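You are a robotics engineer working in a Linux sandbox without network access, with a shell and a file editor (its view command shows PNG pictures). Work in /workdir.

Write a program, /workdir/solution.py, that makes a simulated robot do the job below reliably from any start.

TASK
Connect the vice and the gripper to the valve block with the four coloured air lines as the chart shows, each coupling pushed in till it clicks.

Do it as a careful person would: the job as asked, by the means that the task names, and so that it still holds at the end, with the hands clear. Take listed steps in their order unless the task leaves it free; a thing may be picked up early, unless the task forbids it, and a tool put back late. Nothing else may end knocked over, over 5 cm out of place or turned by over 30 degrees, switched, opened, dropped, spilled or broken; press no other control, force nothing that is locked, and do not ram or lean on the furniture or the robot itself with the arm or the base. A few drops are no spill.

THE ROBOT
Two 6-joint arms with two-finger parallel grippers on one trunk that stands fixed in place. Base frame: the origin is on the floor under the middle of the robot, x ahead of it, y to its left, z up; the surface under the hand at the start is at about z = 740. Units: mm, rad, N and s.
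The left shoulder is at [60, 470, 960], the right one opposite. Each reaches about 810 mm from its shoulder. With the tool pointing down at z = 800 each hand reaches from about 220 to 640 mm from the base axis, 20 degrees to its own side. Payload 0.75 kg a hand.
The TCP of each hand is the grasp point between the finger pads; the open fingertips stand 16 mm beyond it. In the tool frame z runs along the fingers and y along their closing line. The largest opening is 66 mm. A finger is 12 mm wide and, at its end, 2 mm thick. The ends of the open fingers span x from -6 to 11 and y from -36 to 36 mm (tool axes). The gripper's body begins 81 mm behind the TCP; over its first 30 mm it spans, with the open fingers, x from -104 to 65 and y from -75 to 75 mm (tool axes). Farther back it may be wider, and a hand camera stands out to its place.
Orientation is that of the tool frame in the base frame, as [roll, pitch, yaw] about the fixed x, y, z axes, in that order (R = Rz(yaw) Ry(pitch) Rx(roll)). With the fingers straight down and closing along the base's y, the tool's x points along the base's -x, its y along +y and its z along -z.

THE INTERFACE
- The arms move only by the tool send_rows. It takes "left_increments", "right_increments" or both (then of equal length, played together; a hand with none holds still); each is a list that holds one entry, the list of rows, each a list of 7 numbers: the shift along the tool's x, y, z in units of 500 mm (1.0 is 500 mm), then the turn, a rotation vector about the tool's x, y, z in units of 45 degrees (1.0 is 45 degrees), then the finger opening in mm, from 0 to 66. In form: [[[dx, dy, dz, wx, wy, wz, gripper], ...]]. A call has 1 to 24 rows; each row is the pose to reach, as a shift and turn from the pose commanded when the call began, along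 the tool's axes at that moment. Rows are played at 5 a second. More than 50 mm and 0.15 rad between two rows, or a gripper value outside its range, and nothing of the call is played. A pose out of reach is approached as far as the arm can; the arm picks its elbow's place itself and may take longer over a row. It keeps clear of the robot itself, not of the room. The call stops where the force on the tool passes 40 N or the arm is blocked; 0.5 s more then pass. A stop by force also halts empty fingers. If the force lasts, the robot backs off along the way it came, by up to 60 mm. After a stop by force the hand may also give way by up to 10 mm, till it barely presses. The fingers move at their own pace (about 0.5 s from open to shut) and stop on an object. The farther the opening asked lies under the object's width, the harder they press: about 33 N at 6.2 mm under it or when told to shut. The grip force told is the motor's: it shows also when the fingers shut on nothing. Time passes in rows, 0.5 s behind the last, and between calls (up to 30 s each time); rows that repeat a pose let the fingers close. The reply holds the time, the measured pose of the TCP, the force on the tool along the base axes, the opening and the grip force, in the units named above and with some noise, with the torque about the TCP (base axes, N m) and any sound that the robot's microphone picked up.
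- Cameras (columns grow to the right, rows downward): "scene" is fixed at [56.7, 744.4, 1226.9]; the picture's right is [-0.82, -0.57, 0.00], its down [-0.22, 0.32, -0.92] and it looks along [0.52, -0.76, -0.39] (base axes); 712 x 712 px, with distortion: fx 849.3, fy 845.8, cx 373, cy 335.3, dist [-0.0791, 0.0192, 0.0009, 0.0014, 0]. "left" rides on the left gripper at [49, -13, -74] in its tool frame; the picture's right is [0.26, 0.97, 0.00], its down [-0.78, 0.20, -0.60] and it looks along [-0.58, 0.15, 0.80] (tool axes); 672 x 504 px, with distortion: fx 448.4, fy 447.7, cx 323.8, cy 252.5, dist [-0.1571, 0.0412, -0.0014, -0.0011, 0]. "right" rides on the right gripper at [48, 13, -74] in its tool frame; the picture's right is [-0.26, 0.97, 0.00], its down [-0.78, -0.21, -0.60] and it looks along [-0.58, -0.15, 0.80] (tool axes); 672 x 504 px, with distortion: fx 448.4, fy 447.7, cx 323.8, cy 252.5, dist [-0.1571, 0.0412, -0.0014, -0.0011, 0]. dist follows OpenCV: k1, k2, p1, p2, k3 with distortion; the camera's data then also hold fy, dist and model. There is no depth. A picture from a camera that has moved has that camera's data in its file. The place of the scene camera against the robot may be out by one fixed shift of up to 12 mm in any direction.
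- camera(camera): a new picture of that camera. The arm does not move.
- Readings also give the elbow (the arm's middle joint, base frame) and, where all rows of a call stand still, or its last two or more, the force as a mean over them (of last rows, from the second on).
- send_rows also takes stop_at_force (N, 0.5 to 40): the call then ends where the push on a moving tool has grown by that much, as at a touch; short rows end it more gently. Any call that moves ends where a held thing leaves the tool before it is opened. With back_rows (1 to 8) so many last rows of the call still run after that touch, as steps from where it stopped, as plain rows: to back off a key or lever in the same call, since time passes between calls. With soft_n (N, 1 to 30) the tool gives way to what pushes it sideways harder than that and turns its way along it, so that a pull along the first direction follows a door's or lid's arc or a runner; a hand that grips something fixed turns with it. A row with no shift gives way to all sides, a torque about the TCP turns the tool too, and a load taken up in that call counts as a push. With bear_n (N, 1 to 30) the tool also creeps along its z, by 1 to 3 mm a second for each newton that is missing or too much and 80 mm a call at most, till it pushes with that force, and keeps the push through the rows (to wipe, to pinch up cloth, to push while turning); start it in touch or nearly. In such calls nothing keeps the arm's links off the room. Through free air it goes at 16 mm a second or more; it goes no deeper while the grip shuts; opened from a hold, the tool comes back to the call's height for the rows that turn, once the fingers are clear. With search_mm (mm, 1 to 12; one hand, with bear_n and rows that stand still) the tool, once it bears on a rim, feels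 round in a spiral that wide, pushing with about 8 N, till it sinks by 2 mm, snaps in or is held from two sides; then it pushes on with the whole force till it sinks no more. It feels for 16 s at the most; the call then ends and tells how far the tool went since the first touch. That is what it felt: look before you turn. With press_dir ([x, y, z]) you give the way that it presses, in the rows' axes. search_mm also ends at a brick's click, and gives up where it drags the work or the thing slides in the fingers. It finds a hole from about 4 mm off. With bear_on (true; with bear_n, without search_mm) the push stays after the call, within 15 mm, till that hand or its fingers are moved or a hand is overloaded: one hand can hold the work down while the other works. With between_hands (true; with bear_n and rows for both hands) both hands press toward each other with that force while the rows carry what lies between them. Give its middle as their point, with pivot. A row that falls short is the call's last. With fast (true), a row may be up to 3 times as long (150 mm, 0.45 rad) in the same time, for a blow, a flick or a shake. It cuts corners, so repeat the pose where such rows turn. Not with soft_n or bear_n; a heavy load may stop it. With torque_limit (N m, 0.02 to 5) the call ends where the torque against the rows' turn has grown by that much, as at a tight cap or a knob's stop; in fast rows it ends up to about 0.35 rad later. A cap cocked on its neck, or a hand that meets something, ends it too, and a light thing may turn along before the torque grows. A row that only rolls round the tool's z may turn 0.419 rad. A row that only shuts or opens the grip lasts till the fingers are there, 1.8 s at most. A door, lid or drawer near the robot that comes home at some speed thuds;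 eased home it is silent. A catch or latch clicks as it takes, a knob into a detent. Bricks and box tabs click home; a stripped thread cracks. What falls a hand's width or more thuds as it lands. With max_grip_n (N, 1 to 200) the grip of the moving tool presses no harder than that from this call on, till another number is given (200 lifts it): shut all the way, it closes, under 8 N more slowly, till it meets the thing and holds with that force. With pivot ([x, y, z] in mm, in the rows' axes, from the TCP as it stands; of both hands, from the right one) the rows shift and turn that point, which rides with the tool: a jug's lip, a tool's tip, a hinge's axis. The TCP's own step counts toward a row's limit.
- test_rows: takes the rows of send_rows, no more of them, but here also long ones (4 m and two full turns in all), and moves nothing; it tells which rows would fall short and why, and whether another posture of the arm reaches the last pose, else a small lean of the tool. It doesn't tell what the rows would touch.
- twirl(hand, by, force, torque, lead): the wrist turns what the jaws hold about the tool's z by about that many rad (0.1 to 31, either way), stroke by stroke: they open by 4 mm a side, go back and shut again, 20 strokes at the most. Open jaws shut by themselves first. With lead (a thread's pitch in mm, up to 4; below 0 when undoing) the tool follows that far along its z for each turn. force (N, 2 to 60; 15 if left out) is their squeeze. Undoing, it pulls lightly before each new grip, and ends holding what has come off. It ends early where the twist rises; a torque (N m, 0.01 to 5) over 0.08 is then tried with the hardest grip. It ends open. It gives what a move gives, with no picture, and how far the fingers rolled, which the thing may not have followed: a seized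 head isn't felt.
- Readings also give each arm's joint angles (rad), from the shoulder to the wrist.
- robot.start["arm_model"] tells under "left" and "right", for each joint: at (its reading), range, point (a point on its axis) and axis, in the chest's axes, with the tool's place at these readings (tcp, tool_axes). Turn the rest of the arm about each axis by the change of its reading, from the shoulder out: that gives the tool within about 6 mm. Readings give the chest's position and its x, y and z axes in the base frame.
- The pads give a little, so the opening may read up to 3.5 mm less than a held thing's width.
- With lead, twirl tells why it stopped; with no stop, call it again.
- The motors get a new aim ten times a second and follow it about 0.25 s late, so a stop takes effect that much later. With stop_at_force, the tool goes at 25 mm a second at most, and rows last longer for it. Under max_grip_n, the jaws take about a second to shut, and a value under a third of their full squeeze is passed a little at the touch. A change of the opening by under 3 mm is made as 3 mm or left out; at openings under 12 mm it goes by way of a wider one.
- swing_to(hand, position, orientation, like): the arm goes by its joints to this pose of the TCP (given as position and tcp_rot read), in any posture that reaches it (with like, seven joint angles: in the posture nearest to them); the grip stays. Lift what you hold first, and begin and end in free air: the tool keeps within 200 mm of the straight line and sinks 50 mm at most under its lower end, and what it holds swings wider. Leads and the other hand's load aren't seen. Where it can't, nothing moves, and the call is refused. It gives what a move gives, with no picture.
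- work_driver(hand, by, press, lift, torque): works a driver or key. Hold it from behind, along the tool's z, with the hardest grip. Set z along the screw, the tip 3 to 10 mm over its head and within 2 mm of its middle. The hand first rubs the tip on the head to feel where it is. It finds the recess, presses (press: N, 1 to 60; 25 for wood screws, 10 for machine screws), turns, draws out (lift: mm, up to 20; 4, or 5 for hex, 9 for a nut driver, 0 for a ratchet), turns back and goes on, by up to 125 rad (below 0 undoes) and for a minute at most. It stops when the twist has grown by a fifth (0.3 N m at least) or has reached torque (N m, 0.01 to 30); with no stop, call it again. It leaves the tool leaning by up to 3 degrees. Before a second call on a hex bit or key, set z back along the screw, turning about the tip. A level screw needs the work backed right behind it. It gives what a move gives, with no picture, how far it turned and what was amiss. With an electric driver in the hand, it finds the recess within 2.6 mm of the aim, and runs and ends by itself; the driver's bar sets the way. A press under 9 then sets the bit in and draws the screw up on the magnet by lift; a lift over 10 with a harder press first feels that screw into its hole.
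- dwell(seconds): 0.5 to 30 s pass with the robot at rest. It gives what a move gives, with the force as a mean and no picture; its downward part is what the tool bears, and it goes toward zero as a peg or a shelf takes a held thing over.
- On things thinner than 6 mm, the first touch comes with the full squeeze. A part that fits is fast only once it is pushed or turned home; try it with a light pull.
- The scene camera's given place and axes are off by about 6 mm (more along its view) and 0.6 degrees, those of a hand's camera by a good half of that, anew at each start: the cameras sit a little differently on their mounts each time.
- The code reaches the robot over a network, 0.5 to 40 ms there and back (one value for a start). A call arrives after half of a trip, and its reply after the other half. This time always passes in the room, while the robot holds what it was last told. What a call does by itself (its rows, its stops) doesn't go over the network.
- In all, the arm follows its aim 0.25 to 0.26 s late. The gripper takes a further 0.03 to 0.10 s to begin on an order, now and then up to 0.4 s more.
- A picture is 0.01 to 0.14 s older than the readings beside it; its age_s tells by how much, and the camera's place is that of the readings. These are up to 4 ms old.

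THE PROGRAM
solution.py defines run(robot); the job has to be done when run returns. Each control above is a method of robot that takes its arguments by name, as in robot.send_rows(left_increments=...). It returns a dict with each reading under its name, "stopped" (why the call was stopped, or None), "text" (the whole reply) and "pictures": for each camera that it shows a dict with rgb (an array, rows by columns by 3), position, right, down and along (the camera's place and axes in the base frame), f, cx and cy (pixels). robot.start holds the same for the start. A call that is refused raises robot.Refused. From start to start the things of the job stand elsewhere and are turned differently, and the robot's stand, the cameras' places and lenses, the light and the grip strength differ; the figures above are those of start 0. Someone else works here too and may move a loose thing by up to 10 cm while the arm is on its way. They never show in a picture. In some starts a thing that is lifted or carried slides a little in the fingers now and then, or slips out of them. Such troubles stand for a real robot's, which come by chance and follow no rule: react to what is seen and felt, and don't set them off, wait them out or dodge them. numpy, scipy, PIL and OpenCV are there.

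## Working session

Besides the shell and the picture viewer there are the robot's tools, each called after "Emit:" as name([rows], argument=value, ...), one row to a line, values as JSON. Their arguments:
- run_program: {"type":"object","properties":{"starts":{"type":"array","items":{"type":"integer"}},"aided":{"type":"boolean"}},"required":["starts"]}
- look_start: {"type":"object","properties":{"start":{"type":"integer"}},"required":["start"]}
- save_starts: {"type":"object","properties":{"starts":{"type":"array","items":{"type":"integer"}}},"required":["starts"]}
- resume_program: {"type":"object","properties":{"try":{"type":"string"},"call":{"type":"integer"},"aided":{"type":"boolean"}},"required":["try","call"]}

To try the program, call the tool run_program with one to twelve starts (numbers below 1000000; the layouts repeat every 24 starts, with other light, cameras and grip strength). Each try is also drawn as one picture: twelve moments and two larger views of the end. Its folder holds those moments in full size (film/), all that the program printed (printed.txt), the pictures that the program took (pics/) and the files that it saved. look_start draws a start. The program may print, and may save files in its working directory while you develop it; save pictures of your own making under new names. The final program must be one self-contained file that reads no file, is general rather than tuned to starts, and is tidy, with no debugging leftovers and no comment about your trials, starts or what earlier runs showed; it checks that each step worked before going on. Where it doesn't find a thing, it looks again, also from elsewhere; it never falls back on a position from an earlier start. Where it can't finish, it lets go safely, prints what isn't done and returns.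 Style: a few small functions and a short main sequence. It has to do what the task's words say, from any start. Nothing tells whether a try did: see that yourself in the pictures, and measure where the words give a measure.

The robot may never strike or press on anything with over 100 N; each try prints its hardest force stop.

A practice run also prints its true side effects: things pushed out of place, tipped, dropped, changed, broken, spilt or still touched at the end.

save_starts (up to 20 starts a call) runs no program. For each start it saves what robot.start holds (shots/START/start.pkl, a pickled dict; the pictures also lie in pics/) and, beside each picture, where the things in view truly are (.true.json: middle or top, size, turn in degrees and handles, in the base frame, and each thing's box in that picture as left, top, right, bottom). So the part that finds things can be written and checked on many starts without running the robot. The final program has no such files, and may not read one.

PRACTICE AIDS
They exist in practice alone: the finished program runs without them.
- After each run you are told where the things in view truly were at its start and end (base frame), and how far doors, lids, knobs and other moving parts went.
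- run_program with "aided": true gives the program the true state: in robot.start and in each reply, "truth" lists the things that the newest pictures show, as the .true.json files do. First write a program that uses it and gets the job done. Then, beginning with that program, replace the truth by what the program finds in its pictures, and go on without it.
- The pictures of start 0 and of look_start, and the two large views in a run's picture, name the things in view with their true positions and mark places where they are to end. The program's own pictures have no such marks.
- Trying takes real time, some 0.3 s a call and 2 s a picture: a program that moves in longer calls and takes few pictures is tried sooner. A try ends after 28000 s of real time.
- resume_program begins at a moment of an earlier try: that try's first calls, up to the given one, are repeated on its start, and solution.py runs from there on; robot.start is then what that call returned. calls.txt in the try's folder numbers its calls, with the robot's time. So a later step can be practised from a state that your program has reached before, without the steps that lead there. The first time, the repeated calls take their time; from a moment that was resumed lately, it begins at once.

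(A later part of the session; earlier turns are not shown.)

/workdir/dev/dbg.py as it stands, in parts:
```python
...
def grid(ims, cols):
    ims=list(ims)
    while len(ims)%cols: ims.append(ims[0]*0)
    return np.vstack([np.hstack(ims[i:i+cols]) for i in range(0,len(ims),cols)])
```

```bash
cd /workdir; for s in 8 23 14 20; do echo == $s; grep -v ' mv ' runs/007_start$s/log.txt | cut -c1-150 | sed 's/tcp err//; s/pic //' | awk '/chart/{print $1,$2,($3=="None"?"None":"ok"); next}{print}' | paste -sd'|' ; done; grep ' mv ' runs/007_start23/log.txt | sed -n 6,24p | cut -c1-130
```

```text
== 8
  1 far [549.7 101.1 784.2] hpr[ 1.9  0.9 -0.5] ['vice', 'vice', 'valve', 'valve', 'valve']|  2 far [547.2  81.5 777.5] hpr[-6.1  8.   0.8] ['gripper', 'gripper']|3 chart None|4 chart ok|  5 near 4  [ 6.5  0.4 -3.2] [ 0.9  0.7 -3.9]|  6 near 2  [ 8.2 -2.3 -9.8] [ 1.1 -1.5 -3.2]|  7 near 2  [12.2 -3.3 -5.9] [ 0.9 -1.5 -3.2]|  8 near 2  [12.2 -5.8 -6.7] [ 0.3 -2.7 -4. ]|  9 near 3  [ 7.8 -4.7 -3.2] [ 0.2 -0.3 -4.3]|  10 near 4  [ 4.6 -3.2 -4.4] [ 0.3 -0.7 -4.2]|  11 near 3  [ 6.8 -3.6 -3.2] [ 0.5  0.4 -4. ]|  12 near None ['vice']|13 chart None|14 chart None|far 625.14|  15 near 2  [ -3.6  14.  -12.9] [-3.7 -7.2  2.3]|  16 near 2  [ -1.8   9.4 -11. ] [-3.6 -7.4  2.9]|  17 near 2  [-7.9 15.6 -9.7] [-3.3 -7.8  3.5]|  18 near 3  [-3.5 10.  -7.8] [-2.9 -6.   2.5]|far 602.66|far 605.3|  19 near None ['gripper']
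== 23
  1 far [570.5  32.7 769.9] hpr[4.6 0.8 4.7] ['vice', 'vice', 'valve']|  2 far [544.5  -8.3 772. ] hpr[-2.4  4.7 -1.4] ['gripper', 'gripper', 'valve']|3 chart None|4 chart ok|  5 near 4  [ 6.3 11.2 -1.1] [-2.3 -0.1 -2.5]|  6 near 2  [ 0.   9.2 -5.8] [-2.1 -1.1 -1.2]|  7 near 2  [ 4.7 13.6 -3.5] [-2.2 -1.9 -1.1]|  8 near 2  [10.1 21.5 -0.8] [-0.5 -4.2  0.2]|  9 near 3  [15.7 18.4  3.4] [-1.9 -3.1 -0.1]|  10 near 5  [17.2 19.7  2.6] [-1.5 -3.4 -0.2]|  11 near 3  [11.8 14.4  2.8] [-3.4 -1.  -1.8]|  12 near None ['vice']|13 chart None|14 chart None|  15 near None ['valve', 'valve', 'valve']|  16 near 2  [14.  16.2 -9.5] [-0.5 -3.9  2.3]|  17 near 2  [15.9 15.  -7.3] [-0.2 -4.2  2.7]|  18 near 3  [14.5 13.9 -6.5] [ 0.  -4.1  3.7]|  19 near 3  [11.1 14.7 -7.7] [-0.1 -3.9  2.5]|  20 near 3  [ 7.9 15.5 -7.1] [ 0.3 -4.   2.8]|  21 near None ['valve', 'valve', 'valve']|  22 near 2  [15.3 14.7 -8. ] [-0.2 -3.8  2.7]
== 14
  1 far [441.1 -44.5 779.6] hpr[-2.5  0.7  2.4] ['vice', 'vice']|  2 far [448.9 -57.8 773.2] hpr[ 0.3  2.5 -3.7] ['gripper', 'gripper', 'valve']|3 chart None|4 chart None|  5 near 4  [ -0.    1.6 -11. ] [-2.3  1.2  1.1]|  6 near 2  [  1.1   2.4 -14.3] [-2.4 -0.7  2. ]|  7 near 2  [  6.3   2.5 -11.7] [-2.5 -1.4  2.4]|  8 near 2  [  9.5   4.7 -10.5] [-2.5 -1.7  2.1]|  9 near 3  [ 9.6  1.9 -7.7] [-2.5 -0.2  2.1]|  10 near 4  [ 7.5  2.2 -8.5] [-2.5  0.1  1.5]|  11 near 3  [ 6.5 -2.4 -7.3] [-2.6  0.7  1.8]|  12 near None ['vice']|13 chart None|14 chart None|  15 near 5  [-3.2  3.6 -3.8] [ 2.4  0.6 -2.6]|  16 near 2  [-10.3   3.  -12. ] [ 2.4 -2.4 -2.8]|  17 near 2  [-5.1  0.3 -8.9] [ 2.4 -3.4 -3.1]|  18 near 2  [-3.8 -2.5 -5.7] [ 2.7 -3.2 -2.4]|  19 near 2  [ 4.1 -4.7 -2.5] [ 1.3 -1.  -3.9]|  20 near 5  [ 2.2 -1.2 -1.3] [ 2.6 -0.9 -2.7]|  21 near 3  [ 1.1  1.9 -2.1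] [ 2.3 -0.4 -3.2]|  22 near None ['gripper']
== 20
  1 far [545.5   2.7 775.9] hpr[-3.8  1.1  4.1] ['vice', 'vice']|  2 far [542.7  12.4 794. ] hpr[2.4 2.4 1.5] ['gripper', 'gripper']|3 chart None|4 chart None|  5 near 5  [-4.  10.  -1.1] [-4.1  2.   3.2]|  6 near 2  [-5.2 11.5 -8.4] [-4.7 -0.8  3.8]|  7 near 2  [ 0.1 11.7 -5.7] [-4.5 -1.6  4.4]|  8 near 2  [ 6.5 18.9 -2.3] [-4.3 -2.3  4.9]|  9 near 3  [ 7.1 14.3  4.1] [-4.2  1.6  4.7]|  10 near 5  [ 6.3 16.   3.6] [-4.3  1.6  4.2]|  11 near 4  [0.8 8.4 3.3] [-4.5  1.8  3.9]|  12 near None ['vice']|13 chart None|14 chart ok|  15 near 4  [-0.5  2.4 -4. ] [-0.6  1.9 -2.4]|  16 near 2  [ -8.3   3.3 -11.9] [-0.4 -1.4 -2.7]|  17 near 2  [-3.8  3.4 -8.7] [-0.4 -1.7 -2.9]|  18 near 2  [ -4.2   5.2 -11.9] [ 0.5 -1.8 -2. ]|  19 near 3  [-2.   5.7 -4.5] [ 0.3  2.2 -1.5]|  20 near 5  [-0.2  4.5 -7.1] [-0.1  1.1 -1.6]|  21 near 3  [-2.7  3.7 -2.8] [-0.3  2.1 -2. ]|  22 near None ['gripper']
    mv l t=11.0 [386.  69. 948.] [-6.  0. 65.] err [-0.4 -0.8 13. ] 1.9 F[ 0.7 -0.8  2.1] w65.9 
    mv l t=14.2 [427.  10. 878.] [  1. -10.  15.] err [ 0.4 -2.6 -2.1] 0.6 F[-6.2  8.1  0.3] w65.9 
    mv l t=15.2 [427.  10. 878.] [  1. -10.  15.] err [ 0.1 -0.  -2.3] 0.4 F[  9.1 -10.7  -1.3] w65.9 
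    mv l t=16.1 [427.  10. 878.] [  1. -10.  15.] err [-1.8  0.5  0.6] 0.5 F[  7.2 -11.5  -1.3] w65.9 
    mv l t=18.3 [424. 210. 878.] [ 1.  0. 15.] err [0.9 0.4 2.9] 1.1 F[ 5.9 -5.5 -2.4] w65.9 
    mv l t=19.3 [424. 210. 878.] [ 1.  0. 15.] err [ 0.2 -0.9 -1.4] 0.4 F[-5.8  4.7  1.1] w65.9 
    mv l t=20.2 [424. 210. 878.] [ 1.  0. 15.] err [-0.8  0.3  1.3] 0.3 F[ 6.8 -5.6 -2.6] w65.9 
    mv l t=21.8 [484. 211. 798.] [ 1.  0. 15.] err [ 2.  -3.1  1.1] 0.3 F[-5.2  1.7  2.5] w65.9 
    mv l t=22.7 [484. 211. 798.] [ 1.  0. 15.] err [-0.6  0.2 -0.2] 0.3 F[ 7.9 -6.7 -4.2] w65.9 
    mv l t=24.8 [484. 211. 798.] [  1. -20.  25.] err [ 1.1 -0.5  1.7] 0.7 F[ 5.8 -2.9 -3.8] w65.9 
    mv l t=25.7 [484. 211. 798.] [  1. -20.  25.] err [-0.1  0.9 -0.9] 0.2 F[ 1.  -0.5  3.1] w65.9 
    mv l t=26.6 [484. 211. 798.] [  1. -20.  25.] err [ 1.  -2.4  1. ] 0.3 F[-0.8 -1.  -4.2] w65.9 
    mv l t=28.6 [487.  51. 798.] [  1. -30.  15.] err [-0.3  1.5 -2.1] 0.6 F[-5.4  5.4  2. ] w65.9 
    mv l t=29.6 [487.  51. 798.] [  1. -30.  15.] err [ 1.7 -2.1  1.8] 0.7 F[-1.4  0.9 -3.6] w65.9 
    mv l t=30.5 [487.  51. 798.] [  1. -30.  15.] err [-3.   3.4 -5.2] 0.8 F[ 7.7 -7.3 -3.7] w65.9 
    mv l t=31.9 [478. -29. 798.] [  1. -35.  20.] err [2.9 0.4 2.8] 0.5 F[-6.2  6.6  3.2] w65.9 
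    mv l t=32.9 [478. -29. 798.] [  1. -35.  20.] err [ 0.7 -0.3 -1. ] 0.2 F[-1.5  0.9  2.5] w65.9 
    mv l t=34.0 [478. -29. 798.] [  1. -35.  20.] err [-1.5 -0.2 -3. ] 0.6 F[ 7.4 -8.9 -5.1] w65.9 
    mv l t=37.0 [477.  51. 808.] [-34. -10.  15.] err [-1.1  1.1 -4.2] 1.1 F[ 0.4 -1.8 -4.7] w65.9 
```

```bash
cd /workdir && ls dev && wc -l dev/p*.py dev/x1.py && cat dev/p1_vision.py
```

```text
__pycache__
base.py
dbg.py
logsheet.py
p1_vision.py
p2_arm.py
p9_dbg.py
poses.pkl
sheet.py
t1.py
t2.py
t3.py
t4.py
t5.py
t6.py
t7.py
t8.py
t9.py
tracer.py
vis0.py
x1.py
  373 dev/p1_vision.py
  107 dev/p2_arm.py
    7 dev/p9_dbg.py
   31 dev/x1.py
  518 total
"""Connects the vice and the gripper to the valve block with four air lines, as the chart shows."""
import cv2
import numpy as np
from scipy import ndimage
from scipy.optimize import least_squares
from scipy.spatial.transform import Rotation

UP = np.array([0.0, 0.0, 1.0])
BENCH_Z = 740.0
COLOURS = ("red", "yellow", "green", "blue")
HUES = {"red": 2, "yellow": 43, "green": 140, "blue": 220}
CHROMA = {"red": (1, -1, 0), "yellow": (0.25, 0.75, -1), "green": (-0.8, 1, -0.2), "blue": (-0.5, -0.5, 1)}

# The blocks are bolted down in one row. Row frame: x into the ports, y to the left, z up.
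PORTS = ["vice OPEN", "vice CLOSE", "valve A", "valve B", "valve C", "valve D", "gripper OPEN", "gripper CLOSE"]
PORT_Y = np.array([225.0, 177.0, 60.0, 20.0, -20.0, -60.0, -177.0, -225.0])
PORT_BLOCK = [name.split()[0] for name in PORTS]
PORT_Z = BENCH_Z + 38.0
RING_RADIUS, RING_HOLE = 9.9, 5.5

# Coupling frame: origin in its middle, x toward the nipple's tip.
TIP, HEX_FRONT, HEX_BACK, TAIL = 25.0, 12.2, -16.0, -25.0
LYING_Z = BENCH_Z + 7.5


def lathe(profile, sides):
    """Corner points of a solid around the x axis with the given (x, radius) profile."""
    angles = np.arange(sides) * 2 * np.pi / sides
    return np.array([[x, r * np.cos(a), r * np.sin(a)] for x, r in profile for a in angles])


NIPPLE = lathe([(HEX_FRONT, 3.9), (TIP - 1.9, 3.9), (TIP - 0.95, 3.65), (TIP - 0.25, 2.95), (TIP, 2.0)], 16)
HEXAGON = lathe([(HEX_BACK, 8.66), (HEX_FRONT, 8.66)], 6)
FERRULE = lathe([(TAIL, 4.45), (HEX_BACK, 6.3)], 16)
STUB = lathe([(TAIL - 8, 2.9), (TAIL, 2.9)], 16)


# ---------------------------------------------------------------- geometry

def unit(v):
    return v / np.linalg.norm(v, axis=-1, keepdims=True)


def ramp(values, low, high):
    return np.clip((values - low) / (high - low), 0.0, 1.0)


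class Pose:
    """A rigid placement. `a @ b` chains two of them, `a @ points` places points."""

    def __init__(self, pos=(0, 0, 0), rot=None):
        self.pos = np.array(pos, float)
        self.rot = np.eye(3) if rot is None else np.array(rot, float)

    @staticmethod
    def of(pos=(0, 0, 0), heading=0.0, pitch=0.0, roll=0.0):
        return Pose(pos, Rotation.from_euler("ZYX", [heading, pitch, roll], degrees=True).as_matrix())

    def __matmul__(self, other):
        if isinstance(other, Pose):
            return Pose(self @ other.pos, self.rot @ other.rot)
        return np.asarray(other, float) @ self.rot.T + self.pos

    def inverse(self):
        return Pose(-self.pos @ self.rot, self.rot.T)

    def shifted(self, by):
        return Pose(self.pos + by, self.rot)

    def nudged(self, step):
        """Shifted (mm) and turned (rotation vector, degrees) along its own axes."""
        return self @ Pose(step[:3], Rotation.from_rotvec(step[3:], degrees=True).as_matrix())

    def twist_to(self, other):
        """The shift (mm) and turn (rad) in base axes that lead to the other pose."""
        return np.r_[other.pos - self.pos, Rotation.from_matrix(other.rot @ self.rot.T).as_rotvec()]

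    @property
    def axis(self):
        return self.rot[:, 0]

    @property
    def heading(self):
        return np.degrees(np.arctan2(self.axis[1], self.axis[0]))


def refine(pose, misfit, spread):
    """The pose near the given one with the least misfit; spread tells how far off each freedom may be."""
    spread = np.array(spread, float)
    fit = least_squares(lambda x: np.r_[misfit(pose.nudged(x * spread)), x], np.zeros(6), ftol=1e-5, max_nfev=30)
    return pose.nudged(fit.x * spread)


def forgiving(errors, scale):
    """Residuals in units of scale, in which outliers count for little."""
    return np.sign(errors) * np.sqrt(np.log1p((errors / scale) ** 2))


# ---------------------------------------------------------------- pictures

class View:
    """A hand camera's picture, freed of distortion and colour cast, with its colours told apart."""

    def __init__(self, picture):
        axes = np.array([picture["right"], picture["down"], picture["along"]], float).T
        self.camera = Pose(picture["position"], Rotation.from_matrix(axes).as_matrix())
        lens = np.array([[picture["f"], 0, picture["cx"]], [0, picture.get("fy", picture["f"]), picture["cy"]], [0, 0, 1]])
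        self.lens = lens + [[0, 0, 30], [0, 0, 20], [0, 0, 0]]
        rgb = np.asarray(picture["rgb"], np.float32)
        size = (rgb.shape[1] + 60, rgb.shape[0] + 40)
        maps = cv2.initUndistortRectifyMap(lens, np.array(picture.get("dist", [0] * 5), float), None, self.lens, size, cv2.CV_32FC1)
        self.rgb = cv2.GaussianBlur(cv2.remap(rgb / self.white(rgb), *maps, cv2.INTER_LINEAR), (0, 0), 0.8)
        self.hue, self.sat, self.val = cv2.split(cv2.cvtColor(self.rgb, cv2.COLOR_RGB2HSV))
        self.paint = {colour: self.tinted(hue) for colour, hue in HUES.items()}
        self.gold = self.paint["yellow"]

    @staticmethod
    def white(rgb):
        """The colour of the light grey things, which fill most of a picture."""
        pixels = rgb[::3, ::3].reshape(-1, 3)
        top = pixels.max(1)
        grey = pixels[(np.ptp(pixels, axis=1) < 0.3 * top) & (top > 0.5 * np.percentile(top, 95))]
        if len(grey) < 100:
            return np.full(3, 160.0, np.float32)
        return (np.median(grey / grey.mean(1, keepdims=True), 0) * np.percentile(grey.mean(1), 60)).astype(np.float32)

    def tinted(self, hue):
        off = np.abs((self.hue - hue + 180) % 360 - 180)
        return ramp(off, 24, 15) * ramp(self.sat, 0.2, 0.42) * ramp(self.sat * self.val, 0.05, 0.14)

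    def chroma(self, colour):
        return self.rgb @ np.array(CHROMA[colour], np.float32)

    def project(self, points):
        seen = (self.camera.inverse() @ points) @ self.lens.T
        return seen[..., :2] / np.maximum(seen[..., 2:], 1e-3)

    def rays(self, pixels):
        pixels = np.asarray(pixels, float)
        lifted = np.concatenate([pixels, np.ones_like(pixels[..., :1])], -1)
        return unit(lifted @ np.linalg.inv(self.lens).T @ self.camera.rot.T)

    def on_plane(self, pixels, point, normal=UP):
        rays = self.rays(pixels)
        return self.camera.pos + rays * (((point - self.camera.pos) @ normal) / (rays @ normal))[..., None]

    def sample(self, layer, points):
        return read_layer(layer, self.project(points))


def read_layer(layer, pixels):
    return ndimage.map_coordinates(layer, [pixels[..., 1], pixels[..., 0]], order=1)


def find_edges(layer, pixels, normals, reach):
    """Where the layer drops most along each normal, and whether it drops enough to be an edge."""
    steps = np.arange(-reach - 2, reach + 2.1, 0.5)
    profiles = read_layer(layer, pixels[:, None] + normals[:, None] * steps[:, None])
    drops = -np.gradient(profiles, 0.5, axis=1)
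    best = 4 + np.argmax((drops * np.exp(-0.5 * (steps / reach) ** 2))[:, 4:-4], axis=1)
    around = best[:, None] + np.arange(-4, 5)
    near = np.take_along_axis(drops, around, 1)
    weights = np.maximum(near - 0.5 * near[:, 4:5], 0) + 1e-9
    offsets = (weights * steps[around]).sum(1) / weights.sum(1)
    return pixels + normals * offsets[:, None], near[:, 4] > 0.012


def fit_outline(view, pose, outline, spread, reaches):
    """Pulls a model's outline onto the picture's edges. Returns the pose and the share of outline that lies on one."""
    start = pose
    spread = np.array(spread, float)
    for reach in reaches:
        pieces = [(points, normals, *find_edges(layer, view.project(pose @ points), normals, reach))
                  for layer, points, normals in outline(pose) if len(points)]
        if not pieces:
            return pose, 0.0
        points, normals, edges, found = (np.concatenate(column) for column in zip(*pieces))
        scale = max(0.8, reach / 4)

        def errors(x):
            return ((view.project(start.nudged(x * spread) @ points) - edges) * normals).sum(1)[found]
        guess = np.zeros(6) if pose is start else guess
        guess = least_squares(lambda x: np.r_[0.5 * forgiving(errors(x), scale), x], guess, ftol=1e-5, max_nfev=25).x
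        pose = start.nudged(guess * spread)
    return pose, np.sum(np.abs(errors(guess)) < 1.5) / len(points)


# ---------------------------------------------------------------- couplings

def hull_of(view, pose, corners):
    """The corners on a convex solid's outline, their pixels and the outward normals of the sides that follow them."""
    pixels = view.project(pose @ corners)
    order = cv2.convexHull(pixels.astype(np.float32), returnPoints=False).ravel()
    sides = np.roll(pixels[order], -1, 0) - pixels[order]
    return corners[order], pixels[order], unit(sides @ [[0, -1], [1, 0]] + 1e-9)


def depth_inside(hull, pixels):
    _, corners, normals = hull
    return ((corners * normals).sum(1) - pixels @ normals.T).min(1)


def coupling_outline(view, colour, pose):
    """Points on the visible outlines of a coupling's parts, with the layer that drops there."""
    paint, brass = view.chroma(colour), view.chroma("yellow")
    parts = [(STUB, paint), (FERRULE, brass), (HEXAGON, paint), (NIPPLE, brass)]
    if (pose.inverse() @ view.camera.pos)[0] > 0:
        parts.reverse()
    hulls = [hull_of(view, pose, corners) for corners, _ in parts]
    for index, ((corners, pixels, normals), (_, layer)) in enumerate(zip(hulls, parts)):
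        lengths = np.linalg.norm(np.roll(pixels, -1, 0) - pixels, axis=1)
        along = np.interp(np.arange(0, lengths.sum(), 3.0), np.r_[0, np.cumsum(lengths)], np.arange(len(lengths) + 1))
        side, share = along.astype(int), along[:, None] % 1
        points = corners[side] * (1 - share) + np.roll(corners, -1, 0)[side] * share
        seen = points[:, 0] > TAIL - 5
        for cover in hulls[:index] + (hulls[index + 1:] if colour == "yellow" else []):
            seen &= depth_inside(cover, view.project(pose @ points)) < -1.5
        yield layer, points[seen], normals[side][seen]


def fit_coupling(view, colour, pose, spread):
    """Fits the coupling's shape to the picture, however its hexagon is rolled."""
    def outline(trial):
        return coupling_outline(view, colour, trial)
    fits = [fit_outline(view, pose @ Pose.of(roll=roll), outline, spread, (10, 6, 3, 2)) for roll in (0, 30)]
    return max(fits, key=lambda fit: fit[1])


def likeness(view, colour, centres, axes):
    """How much the picture looks like a coupling at each of many places (up to 1), by a few probe points."""
    across = unit(np.cross(view.camera.pos - centres, axes))
    frames = np.stack([axes, across, np.cross(axes, across)], 1)
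    paint, gold = view.paint[colour], view.gold
    either = np.maximum(paint, gold)

    def mean(layer, probes):
        return view.sample(layer, centres[:, None] + np.array(probes, float) @ frames).mean(1)
    body = mean(paint, [(x, y, -4) for x in (-11, -4, 3, 10) for y in (-5.5, 0, 5.5)])
    nipple = mean(gold, [(20, -1.5, -3), (20, 1.5, -3), (23, 0, -2)])
    ferrule = mean(gold, [(-18, -3, -4), (-18, 3, -4), (-22, 0, -4)])
    hose = mean(paint, [(-29, 0, 0), (-33, 0, 0), (-37, 0, 0)])
    beside = mean(either, [(x, side * y, z) for x, y, z in ((-10, 11, 0), (8, 11, 0), (20, 7, -3), (-27, 7.5, 0)) for side in (-1, 1)])
    ahead = mean(either, [(30, 0, -3), (33, 0, -3)])
    return (3 * body + nipple + ferrule + hose) / 6 - 0.5 * beside - 0.15 * ahead


def bench_grid(view, step):
    """Points at the height of lying couplings, all over the near part of the bench that the picture shows."""
    span = np.arange(-330, 330, step)
    grid = np.stack(np.meshgrid(view.camera.pos[0] + span, view.camera.pos[1] + span, [LYING_Z], indexing="ij"), -1)
    return grid[:, :, 0]


def lying_couplings(view, colour):
    """The couplings of a colour that lie on the bench, best first, as (pose, likeness)."""
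    grid = bench_grid(view, 1.5)
    solid = ndimage.uniform_filter(view.sample(view.paint[colour], grid), 7)
    spots = grid[solid > 0.75]
    spots = spots[::1 + len(spots) // 1500]
    if not len(spots):
        return []
    headings = np.arange(0, 360, 10.0)
    scores = np.array([likeness(view, colour, spots, np.tile(Pose.of(heading=h).axis, (len(spots), 1))) for h in headings])
    best, found = scores.max(0), []
    while len(found) < 4 and best.max() > 0.5:
        index = best.argmax()
        start = Pose.of(spots[index], headings[scores[:, index].argmax()])
        found.append(best_nearby(view, colour, start, np.arange(-3, 3.1), np.arange(-2, 2.1), [0], headings=np.arange(-8, 9, 2)))
        best[np.linalg.norm(spots - spots[index], axis=1) < 14] = 0
    return found


def best_nearby(view, colour, pose, xs, ys, zs, headings=(0,), pitches=(0,)):
    """The likeliest pose among shifts and turns of the given one, and its likeness."""
    trials = np.stack(np.meshgrid(xs, ys, zs, headings, pitches), -1).reshape(-1, 5).astype(float)
    turns = Rotation.from_euler("ZY", trials[:, 3:], degrees=True).as_matrix()
    scores = likeness(view, colour, pose @ trials[:, :3], turns[:, :, 0] @ pose.rot.T)
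    best = np.argmax(scores - 1e-3 * np.abs(trials).sum(1))
    return pose @ Pose(trials[best, :3], turns[best]), scores[best]


# ---------------------------------------------------------------- ports and chart

def port_of(row, index):
    return row @ Pose((0, PORT_Y[index], 0))


def ring_outline(view, pose, offsets, hidden=()):
    """Points on both edges of the gold rings that lie at these offsets along a pose's y."""
    layer = view.chroma("yellow")
    for radius, outward in ((RING_RADIUS, 1), (RING_HOLE, -1)):
        circle = lathe([(0, radius)], int(radius * 6))
        for offset in offsets:
            points = circle + (0, offset, 0)
            pixels = view.project(pose @ points)
            normals = unit((np.roll(pixels, -1, 0) - np.roll(pixels, 1, 0)) @ [[0, -1], [1, 0]])
            normals *= outward * np.sign(((pixels - pixels.mean(0)) * normals).sum())
            seen = np.ones(len(points), bool)
            for hull in hidden:
                seen &= depth_inside(hull, pixels) < -3
            yield layer, points[seen], normals[seen]


def whole_rings(view):
    """The gold rings that are seen in full, as (place, block that the face around them looks like)."""
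    contours, tree = cv2.findContours((view.gold > 0.6).astype(np.uint8), cv2.RETR_CCOMP, cv2.CHAIN_APPROX_NONE)
    rings = []
    for contour, links in zip(contours, tree[0] if contours else []):
        if links[3] >= 0 or links[2] < 0 or len(contour) < 25:
            continue
        centre, widths, _ = cv2.fitEllipse(contour)
        if abs(cv2.contourArea(contour) / (np.pi * widths[0] * widths[1] / 4) - 1) > 0.06:
            continue
        ray = view.rays(centre)
        spread = np.percentile(np.arccos(np.minimum(view.rays(contour[:, 0]) @ ray, 1)), 92)
        around = centre + (contour[:, 0] - centre) * 1.35
        red, _, blue = (np.median(read_layer(view.rgb[..., k], around)) for k in range(3))
        block = "valve" if red > 0.55 else "vice" if blue > 1.25 * red else "gripper"
        rings.append((view.camera.pos + ray * RING_RADIUS / np.tan(spread), block))
    return [ring for ring in rings if abs(ring[0][2] - PORT_Z) < 45]


def find_row(view, guess, doubt):
    """The pose of the row of ports as this picture shows it, or None. The guess may be off by about doubt."""
    rings = whole_rings(view)
    if len(rings) < 2:
        return None
    places = guess.inverse() @ np.array([place for place, _ in rings])
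    options = {}
    for shift in (places[:, 1, None] - PORT_Y).ravel():
        gaps = np.abs(places[:, 1, None] - shift - PORT_Y)
        pairs = tuple((ring, port) for ring, port in enumerate(gaps.argmin(1)) if gaps[ring, port] < 13)
        fitting = sum(1 if rings[ring][1] == PORT_BLOCK[port] else 0.2 for ring, port in pairs)
        options[pairs] = fitting - 0.5 * (shift / doubt) ** 2
    pairs, *others = sorted(options, key=options.get, reverse=True)
    rivals = [other for other in others if not set(other) & set(pairs)]
    if len(pairs) < 2 or (rivals and options[pairs] - options[rivals[0]] < 0.5):
        return None
    seen = np.array([rings[ring][0] for ring, _ in pairs])
    offsets = PORT_Y[[port for _, port in pairs]]
    middle, offsets = offsets.mean(), offsets - offsets.mean()

    def misfit(pose):
        points = pose @ np.outer(offsets, (0, 1, 0))
        return np.r_[(view.project(points) - view.project(seen)).ravel(), (points - seen).ravel() / 8]
    pose = refine(Pose(seen.mean(0), guess.rot), misfit, (20, 20, 20, 4, 4, 4))
    pose, share = fit_outline(view, pose, lambda trial: ring_outline(view, trial, offsets), (20, 20, 20, 4, 4, 4), (4, 2, 2))
    return pose @ Pose((0, -middle, 0)) if share > 0.7 else None


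def read_chart(view, row):
    """The two ports that the chart gives to each colour, or None. Its eight dots stand in the order of the ports."""
    dots = []
    for colour in COLOURS:
        thickness = ndimage.distance_transform_edt(view.paint[colour] > 0.5)
        smooth = ndimage.gaussian_filter(thickness, 1)
        peaks = np.argwhere((smooth == ndimage.maximum_filter(smooth, 13)) & (thickness > 2))
        found = []
        for v, u in peaks:
            place = row.inverse() @ view.on_plane((u, v), row @ (250, 0, 0), row.axis)
            around = (u, v) + lathe([(0, 2 * thickness[v, u] + 2)], 24)[:, 1:]
            on_card = np.mean((read_layer(view.val, around) > 0.6) & (read_layer(view.sat, around) < 0.25)) > 0.55
            if on_card and abs(place[1]) < 400 and 50 < place[2] < 250:
                found.append((smooth[v, u], place[1], place[2], colour))
        dots += sorted(found, reverse=True)[:2]
    if len(dots) < 8:
        return None
    dots.sort(key=lambda dot: -dot[1])
    _, ys, zs, colours = zip(*dots)
    in_line = np.abs(np.polyval(np.polyfit(ys, zs, 1), ys) - zs).max() < 5
    if not in_line or set(colours[2:6]) != set(COLOURS):
        return None
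    return {colour: [port for port in range(8) if colours[port] == colour] for colour in COLOURS}
```

```bash
cd /workdir && cat dev/p2_arm.py dev/x1.py dev/p9_dbg.py dev/tracer.py dev/sheet.py dev/dbg.py; ls runs
```

```text
# ---------------------------------------------------------------- arms

JOINTS = [0, 1, 3, 4, 5, 6]
PLAY = np.array([0.003, 0.015, 0.008, 0.003, 0.004, 0.004])  # how far friction makes each joint trail its command
FINGERS_DOWN = np.diag([-1.0, 1.0, -1.0])


def tool_pose(pos, heading, lean, roll=0.0):
    """The tool with its camera behind it, its fingers leaning forward by lean, rolled about the heading."""
    return Pose(pos, Rotation.from_euler("ZXY", [heading, roll, -lean], degrees=True).as_matrix() @ FINGERS_DOWN)


class Arm:
    def __init__(self, robot, side):
        self.robot, self.side = robot, side
        self.sign = 1 if side == "left" else -1
        self.model = robot.start["arm_model"][side]
        self.chest = np.array(robot.start["chest position"], float)
        self.shoulder = self.chest + self.model["point"][1]
        self.opening = 66.0
        self.lead = np.zeros(6)
        self.take_reading(robot.start)

    def take_reading(self, reply):
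        def value(name):
            return np.array(reply[f"{self.side}_{name}"], float)
        self.pose = Pose(value("position"), Rotation.from_euler("xyz", value("tcp_rot")).as_matrix())
        self.joints = value("joint angles")[JOINTS]
        self.force, self.width = value("force"), float(value("width"))
        self.stopped, self.text = reply["stopped"], reply["text"]

    def look(self):
        return View(self.robot.camera(camera=self.side)["pictures"][self.side])

    def kinematics(self, joints):
        """The tool's pose and the Jacobian at these joint angles."""
        moved, axes, points = Pose(self.chest), [], []
        for joint, angle in zip(JOINTS, joints):
            axis, point = unit(np.array(self.model["axis"][joint])), np.array(self.model["point"][joint])
            axes.append(moved.rot @ axis)
            points.append(moved @ point)
            turn = cv2.Rodrigues(axis * (angle - self.model["at"][joint]))[0]
            moved = moved @ Pose(point - turn @ point, turn)
        tool = moved @ Pose(self.model["tcp"], np.transpose(self.model["tool_axes"]))
        return tool, np.vstack([np.cross(axes, tool.pos - points).T, np.transpose(axes)])

    def angles_of(self, pose):
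        """Heading, roll and lean of a tool pose; the heading is counted the way round that the wrist can turn."""
        heading, roll, pitch = Rotation.from_matrix(pose.rot @ FINGERS_DOWN).as_euler("ZXY", degrees=True)
        outward = np.degrees(np.arctan2(*(pose @ (0, 0, -200) - self.shoulder)[1::-1]))
        return np.array([outward + (heading - outward + 180) % 360 - 180, roll, -pitch]), outward

    def stretch(self, pose):
        """How far the wrist is from the shoulder in this pose."""
        return np.linalg.norm(pose @ (0, 0, -200) - self.shoulder)

    def reaches(self, pose, margin=0.0):
        (heading, _, _), outward = self.angles_of(pose)
        return 250 < self.stretch(pose) < 596 - margin and abs(heading - outward) < 160 - margin

    def send(self, poses, **options):
        rows = []
        for pose in poses:
            step = self.pose.inverse() @ pose
            turn = Rotation.from_matrix(step.rot).as_rotvec()
            rows.append([float(v) for v in (*step.pos / 500, *turn / (np.pi / 4), self.opening)])
        before = self.pose
        self.take_reading(self.robot.send_rows(**{f"{self.side}_increments": [rows]}, **options))
        to_joints = np.linalg.pinv(self.kinematics(self.joints)[1], 1e-5)
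        asked, done = to_joints @ before.twist_to(poses[-1]), to_joints @ before.twist_to(self.pose)
        self.lead = np.where(np.abs(done) > 0.004, PLAY * np.sign(done), np.clip(self.lead + asked - done, -PLAY, PLAY))

    def with_lead(self, target):
        """The command that brings the joints to rest at the target despite their friction."""
        jacobian = self.kinematics(self.joints)[1]
        wanted = np.linalg.pinv(jacobian, 1e-5) @ self.pose.twist_to(target)
        extra = jacobian @ (PLAY * np.clip(wanted / 0.0015, -1, 1) - self.lead)
        return Pose(target.pos + extra[:3], Rotation.from_rotvec(extra[3:]).as_matrix() @ target.rot)

    def move(self, target, pace=30.0, **options):
        """Goes to the target along a straight line. Tells whether nothing stopped it."""
        for _ in range(4):
            aim = self.with_lead(target)
            start, end = (np.r_[pose.pos, self.angles_of(pose)[0]] for pose in (self.pose, aim))
            count = int(np.ceil(max(np.linalg.norm((end - start)[:3]) / pace, np.abs(end - start)[3:].sum() / 6, 1)))
            shares = np.r_[np.arange(1, count), count - 0.25, count] / count
            way = [start + (end - start) * share for share in shares]
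            self.send([tool_pose(w[:3], w[3], w[5], w[4]) for w in way[:24]], **options)
            if self.stopped or len(way) <= 24:
                break
        trace("move", self, target)  #DBG
        return not self.stopped

    def settle(self, target, within=1.0, tries=3, pace=30.0):
        """Goes to the target and corrects what the soft joints leave over."""
        for _ in range(tries):
            if not self.move(target, pace):
                return False
            if np.linalg.norm(self.pose.pos - target.pos) < within:
                break
        return True

    def grip(self, opening):
        self.opening = float(opening)
        self.send([self.pose] * 3)


def run(robot):
    import pickle
    arms = [Arm(robot, 'left'), Arm(robot, 'right')]
    rows = []
    guess = Pose((500, 0, PORT_Z))
    for arm in arms:
        arm.move(tool_pose((330, 170 * arm.sign, 970), 0, 0))
        v = arm.look(); r = find_row(v, guess, 100)
        trace('pic', 'far', v, [], [port_of(r, k) for k in range(8)] if r else [], r, [b for _, b in whole_rings(v)])
        if r: rows.append(r)
    row = Pose.of((*np.mean([r.pos for r in rows], 0)[:2], PORT_Z), np.mean([r.heading for r in rows]))
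    data = []
    for arm in arms: arm.move(tool_pose((300, 330 * arm.sign, 1000), 0, 0))
    for arm in arms:
        for lean in (50, 65):
            arm.move(tool_pose(row @ (-170, 60 * arm.sign, 170), row.heading - 7 * arm.sign, lean))
            v = arm.look(); trace('pic', 'chart', v, [], [], read_chart(v, row))
        for y, back, up, h, lean, roll in [(0, 130, 100, 0, 15, 10), (200, 130, 100, 0, 15, 0), (200, 70, 20, 0, 15, 0), (200, 70, 20, 0, 25, 20), (40, 70, 20, 0, 15, 30), (-40, 80, 20, 0, 20, 35), (40, 80, 30, -35, 15, 10), (200, 80, 30, 35, 15, 0)]:
            p = tool_pose(row @ (-back, y * arm.sign, up), row.heading + h * arm.sign, lean, -roll * arm.sign)
            if not arm.reaches(p): trace('far', arm.stretch(p)); continue
            arm.settle(p)
            v = arm.look(); r = find_row(v, row, 20)
            if r:
                C = row @ r.inverse(); tw = arm.pose.twist_to(C @ arm.pose)
                trace('pic', 'near', v, [], [port_of(r, k) for k in range(8)], len(whole_rings(v)), 'tcp err', tw[:3], np.degrees(tw[3:]))
                data.append((arm.side, arm.joints, arm.pose.pos, arm.pose.rot, r.pos, r.rot, len(whole_rings(v))))
            else: trace('pic', 'near', v, [], [], None, [b for _, b in whole_rings(v)])
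        arm.move(tool_pose((300, 330 * arm.sign, 1000), 0, 0))
    pickle.dump((data, robot.start['arm_model']), open('data.pkl', 'wb'))


def trace(kind, *args):
    import sys
    sys.path.insert(0, '/workdir/dev')
    import tracer
    tracer.trace(globals(), kind, *args)
import numpy as np, cv2, os, pickle
import dbg
from scipy.spatial.transform import Rotation
np.set_printoptions(suppress=True, linewidth=200, precision=1)
N = [0]
def log(*a):
    with open('log.txt', 'a') as f: print(*a, file=f)
def fmt(p):
    return f"{p.pos.round(1)} hpr{np.round(Rotation.from_matrix(p.rot).as_euler('ZYX', degrees=True), 1)}"
def trace(G, kind, *a):
    if kind == 'move':
        arm, target = a; tw = target.twist_to(arm.pose)
        t = arm.text.split('t: ')[1].split()[0] if 't: ' in arm.text else ''
        extra = [l for l in arm.text.split('\n') if not l.startswith(('left', 'right', 'chest', 't:'))]
        log(f"    mv {arm.side[0]} t={t} {target.pos.round(0)} {arm.angles_of(target)[0].round(0)} err {tw[:3].round(1)} {np.degrees(np.linalg.norm(tw[3:])):.1f} F{arm.force} w{arm.width}", arm.stopped or '', *extra)
    elif kind == 'pic':
        name, view, couplings, rings = a[:4]
        im = dbg.canvas(view)
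        for p in couplings: dbg.outline(im, view, p, [G['NIPPLE'], G['HEXAGON'], G['FERRULE']])
        for p in rings: dbg.outline(im, view, p, [G['lathe']([(0, G['RING_RADIUS'])], 32)], col=(255, 0, 255))
        N[0] += 1; im = im[::-1, ::-1].copy()
        cv2.putText(im, f'{N[0]} {name}', (35, 45), 0, 0.8, (0, 255, 255), 2)
        os.makedirs('dbg', exist_ok=True); cv2.imwrite(f'dbg/{N[0]:03d}.jpg', im)
        log(f'  pic {N[0]} {name}', *[fmt(x) if hasattr(x, 'rot') else np.round(x, 2) if isinstance(x, (float, np.floating, np.ndarray)) else x for x in a[4:]])
    else:
        log(kind, *[fmt(x) if hasattr(x, 'rot') else np.round(x, 2) if isinstance(x, (float, np.floating, np.ndarray)) else x for x in a])
import cv2, numpy as np, sys
def sheet(files, out, cols=4, scale=0.66, flip=True):
    ims=[]
    for f in files:
        im = cv2.imread(f) if isinstance(f,str) else f
        if flip and im.shape[0]!=im.shape[1]: im=im[::-1,::-1]
        im=cv2.resize(im,(int(672*scale),int(504*scale)),interpolation=cv2.INTER_AREA).copy()
        if isinstance(f,str): cv2.putText(im,f.split('/')[-1][:-4],(5,18),0,0.6,(0,255,255),1)
        ims.append(im)
    while len(ims)%cols: ims.append(ims[0]*0)
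    cv2.imwrite(out,np.vstack([np.hstack(ims[i:i+cols]) for i in range(0,len(ims),cols)]))
if __name__=='__main__':
    sheet(sys.argv[4:], sys.argv[1], int(sys.argv[2]), float(sys.argv[3]))
import cv2, numpy as np
def canvas(view): return np.clip(view.rgb[...,::-1]*170,0,255).astype(np.uint8).copy()
def outline(im, view, pose, parts, k=1, col=(255,255,255)):
    for part in parts:
        uv=view.project(pose@part)*k+(k-1)/2
        h=cv2.convexHull(uv.astype(np.float32))
        cv2.polylines(im,[np.round(h*16).astype(np.int32)],True,col,1,cv2.LINE_AA,4)
def crop(view, pose, parts, size=260, k=2):
    im=cv2.resize(canvas(view),None,fx=k,fy=k,interpolation=cv2.INTER_CUBIC); outline(im,view,pose,parts,k)
    c=view.project(pose@np.array([-4.,0,0]))*k
    return cv2.getRectSubPix(im,(size*k*2//3,size*k),(float(round(c[0])),float(round(c[1]))))[::-1,::-1].copy()
def grid(ims, cols):
    ims=list(ims)
    while len(ims)%cols: ims.append(ims[0]*0)
    return np.vstack([np.hstack(ims[i:i+cols]) for i in range(0,len(ims),cols)])
003_start3
004_start0
005_start0
006_start0
006_start1
007_start14
007_start20
007_start23
007_start8
```

```bash
cd /workdir && mkdir -p v && grep -h chart runs/007_start*/log.txt; python3 - <<'E'
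import cv2,numpy as np,glob,sys
sys.path.insert(0,'dev')
import dbg
ims=[]
for s in (8,14,20,23):
    for n in (3,4):
        im=cv2.imread(f'runs/007_start{s}/dbg/{n:03d}.jpg'); ims.append(cv2.resize(im,None,fx=0.6,fy=0.6,interpolation=cv2.INTER_AREA))
cv2.imwrite('v/a.png',dbg.grid(ims,4))
E
```

```text
  pic 3 chart None
  pic 4 chart None
  pic 13 chart None
  pic 14 chart None
  pic 3 chart None
  pic 4 chart None
  pic 13 chart None
  pic 14 chart {'red': [3, 7], 'yellow': [0, 4], 'green': [2, 6], 'blue': [1, 5]}
  pic 3 chart None
  pic 4 chart {'red': [3, 7], 'yellow': [0, 4], 'green': [2, 6], 'blue': [1, 5]}
  pic 13 chart None
  pic 14 chart None
  pic 3 chart None
  pic 4 chart {'red': [3, 7], 'yellow': [0, 4], 'green': [2, 6], 'blue': [1, 5]}
  pic 13 chart None
  pic 14 chart None
```

View /workdir/v/a.png

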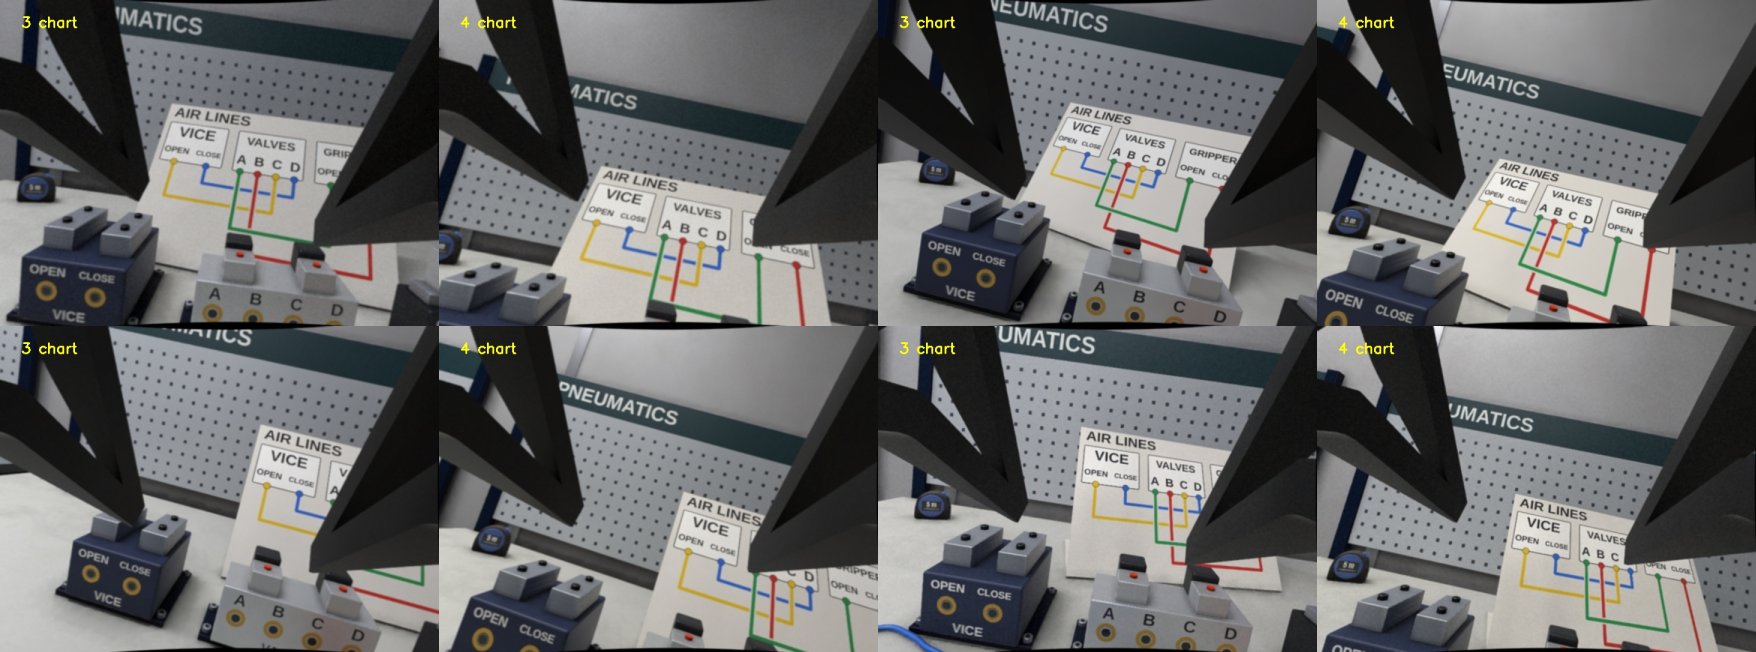

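View /workdir/start0/pics/000_scene.png

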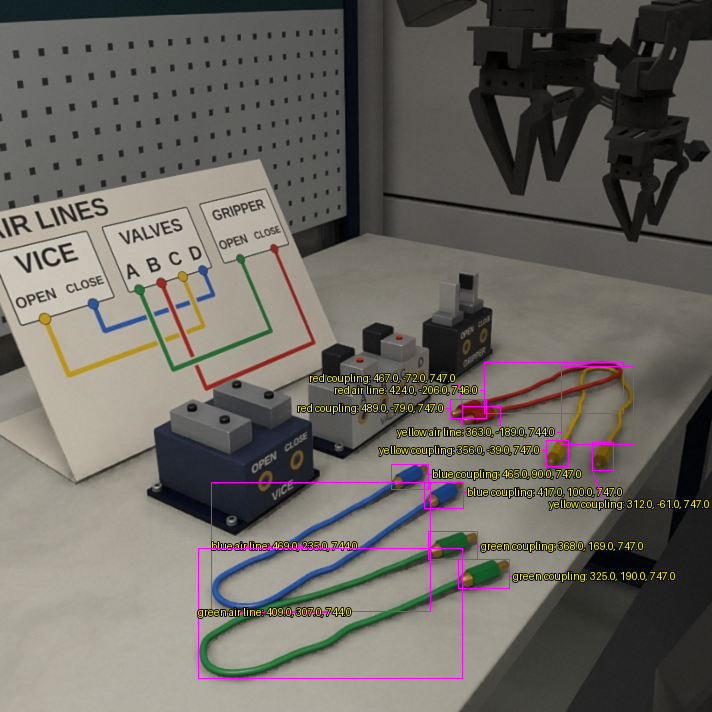

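```bash
cd /workdir && ls runs/005_start0 runs/005_start0/pics | head -60; python3 dev/sheet.py v/a.png 3 0.85 $(ls runs/005_start0/pics/*left.png | tail -9)
```

```text
runs/005_start0:
calls.txt
film
film.png
log.pkl
pics
printed.txt
solution.py

runs/005_start0/pics:
000_left.json
000_left.png
000_right.json
000_right.png
000_scene.json
000_scene.png
004_left.json
004_left.png
007_left.json
007_left.png
010_left.json
010_left.png
015_left.json
015_left.png
017_left.json
017_left.png
019_left.json
019_left.png
020_scene.json
020_scene.png
026_left.json
026_left.png
030_left.json
030_left.png
033_left.json
033_left.png
039_left.json
039_left.png
041_left.json
041_left.png
043_left.json
043_left.png
044_scene.json
044_scene.png
051_left.json
051_left.png
054_left.json
054_left.png
057_left.json
057_left.png
062_left.json
062_left.png
064_left.json
064_left.png
066_left.json
066_left.png
067_scene.json
067_scene.png
```

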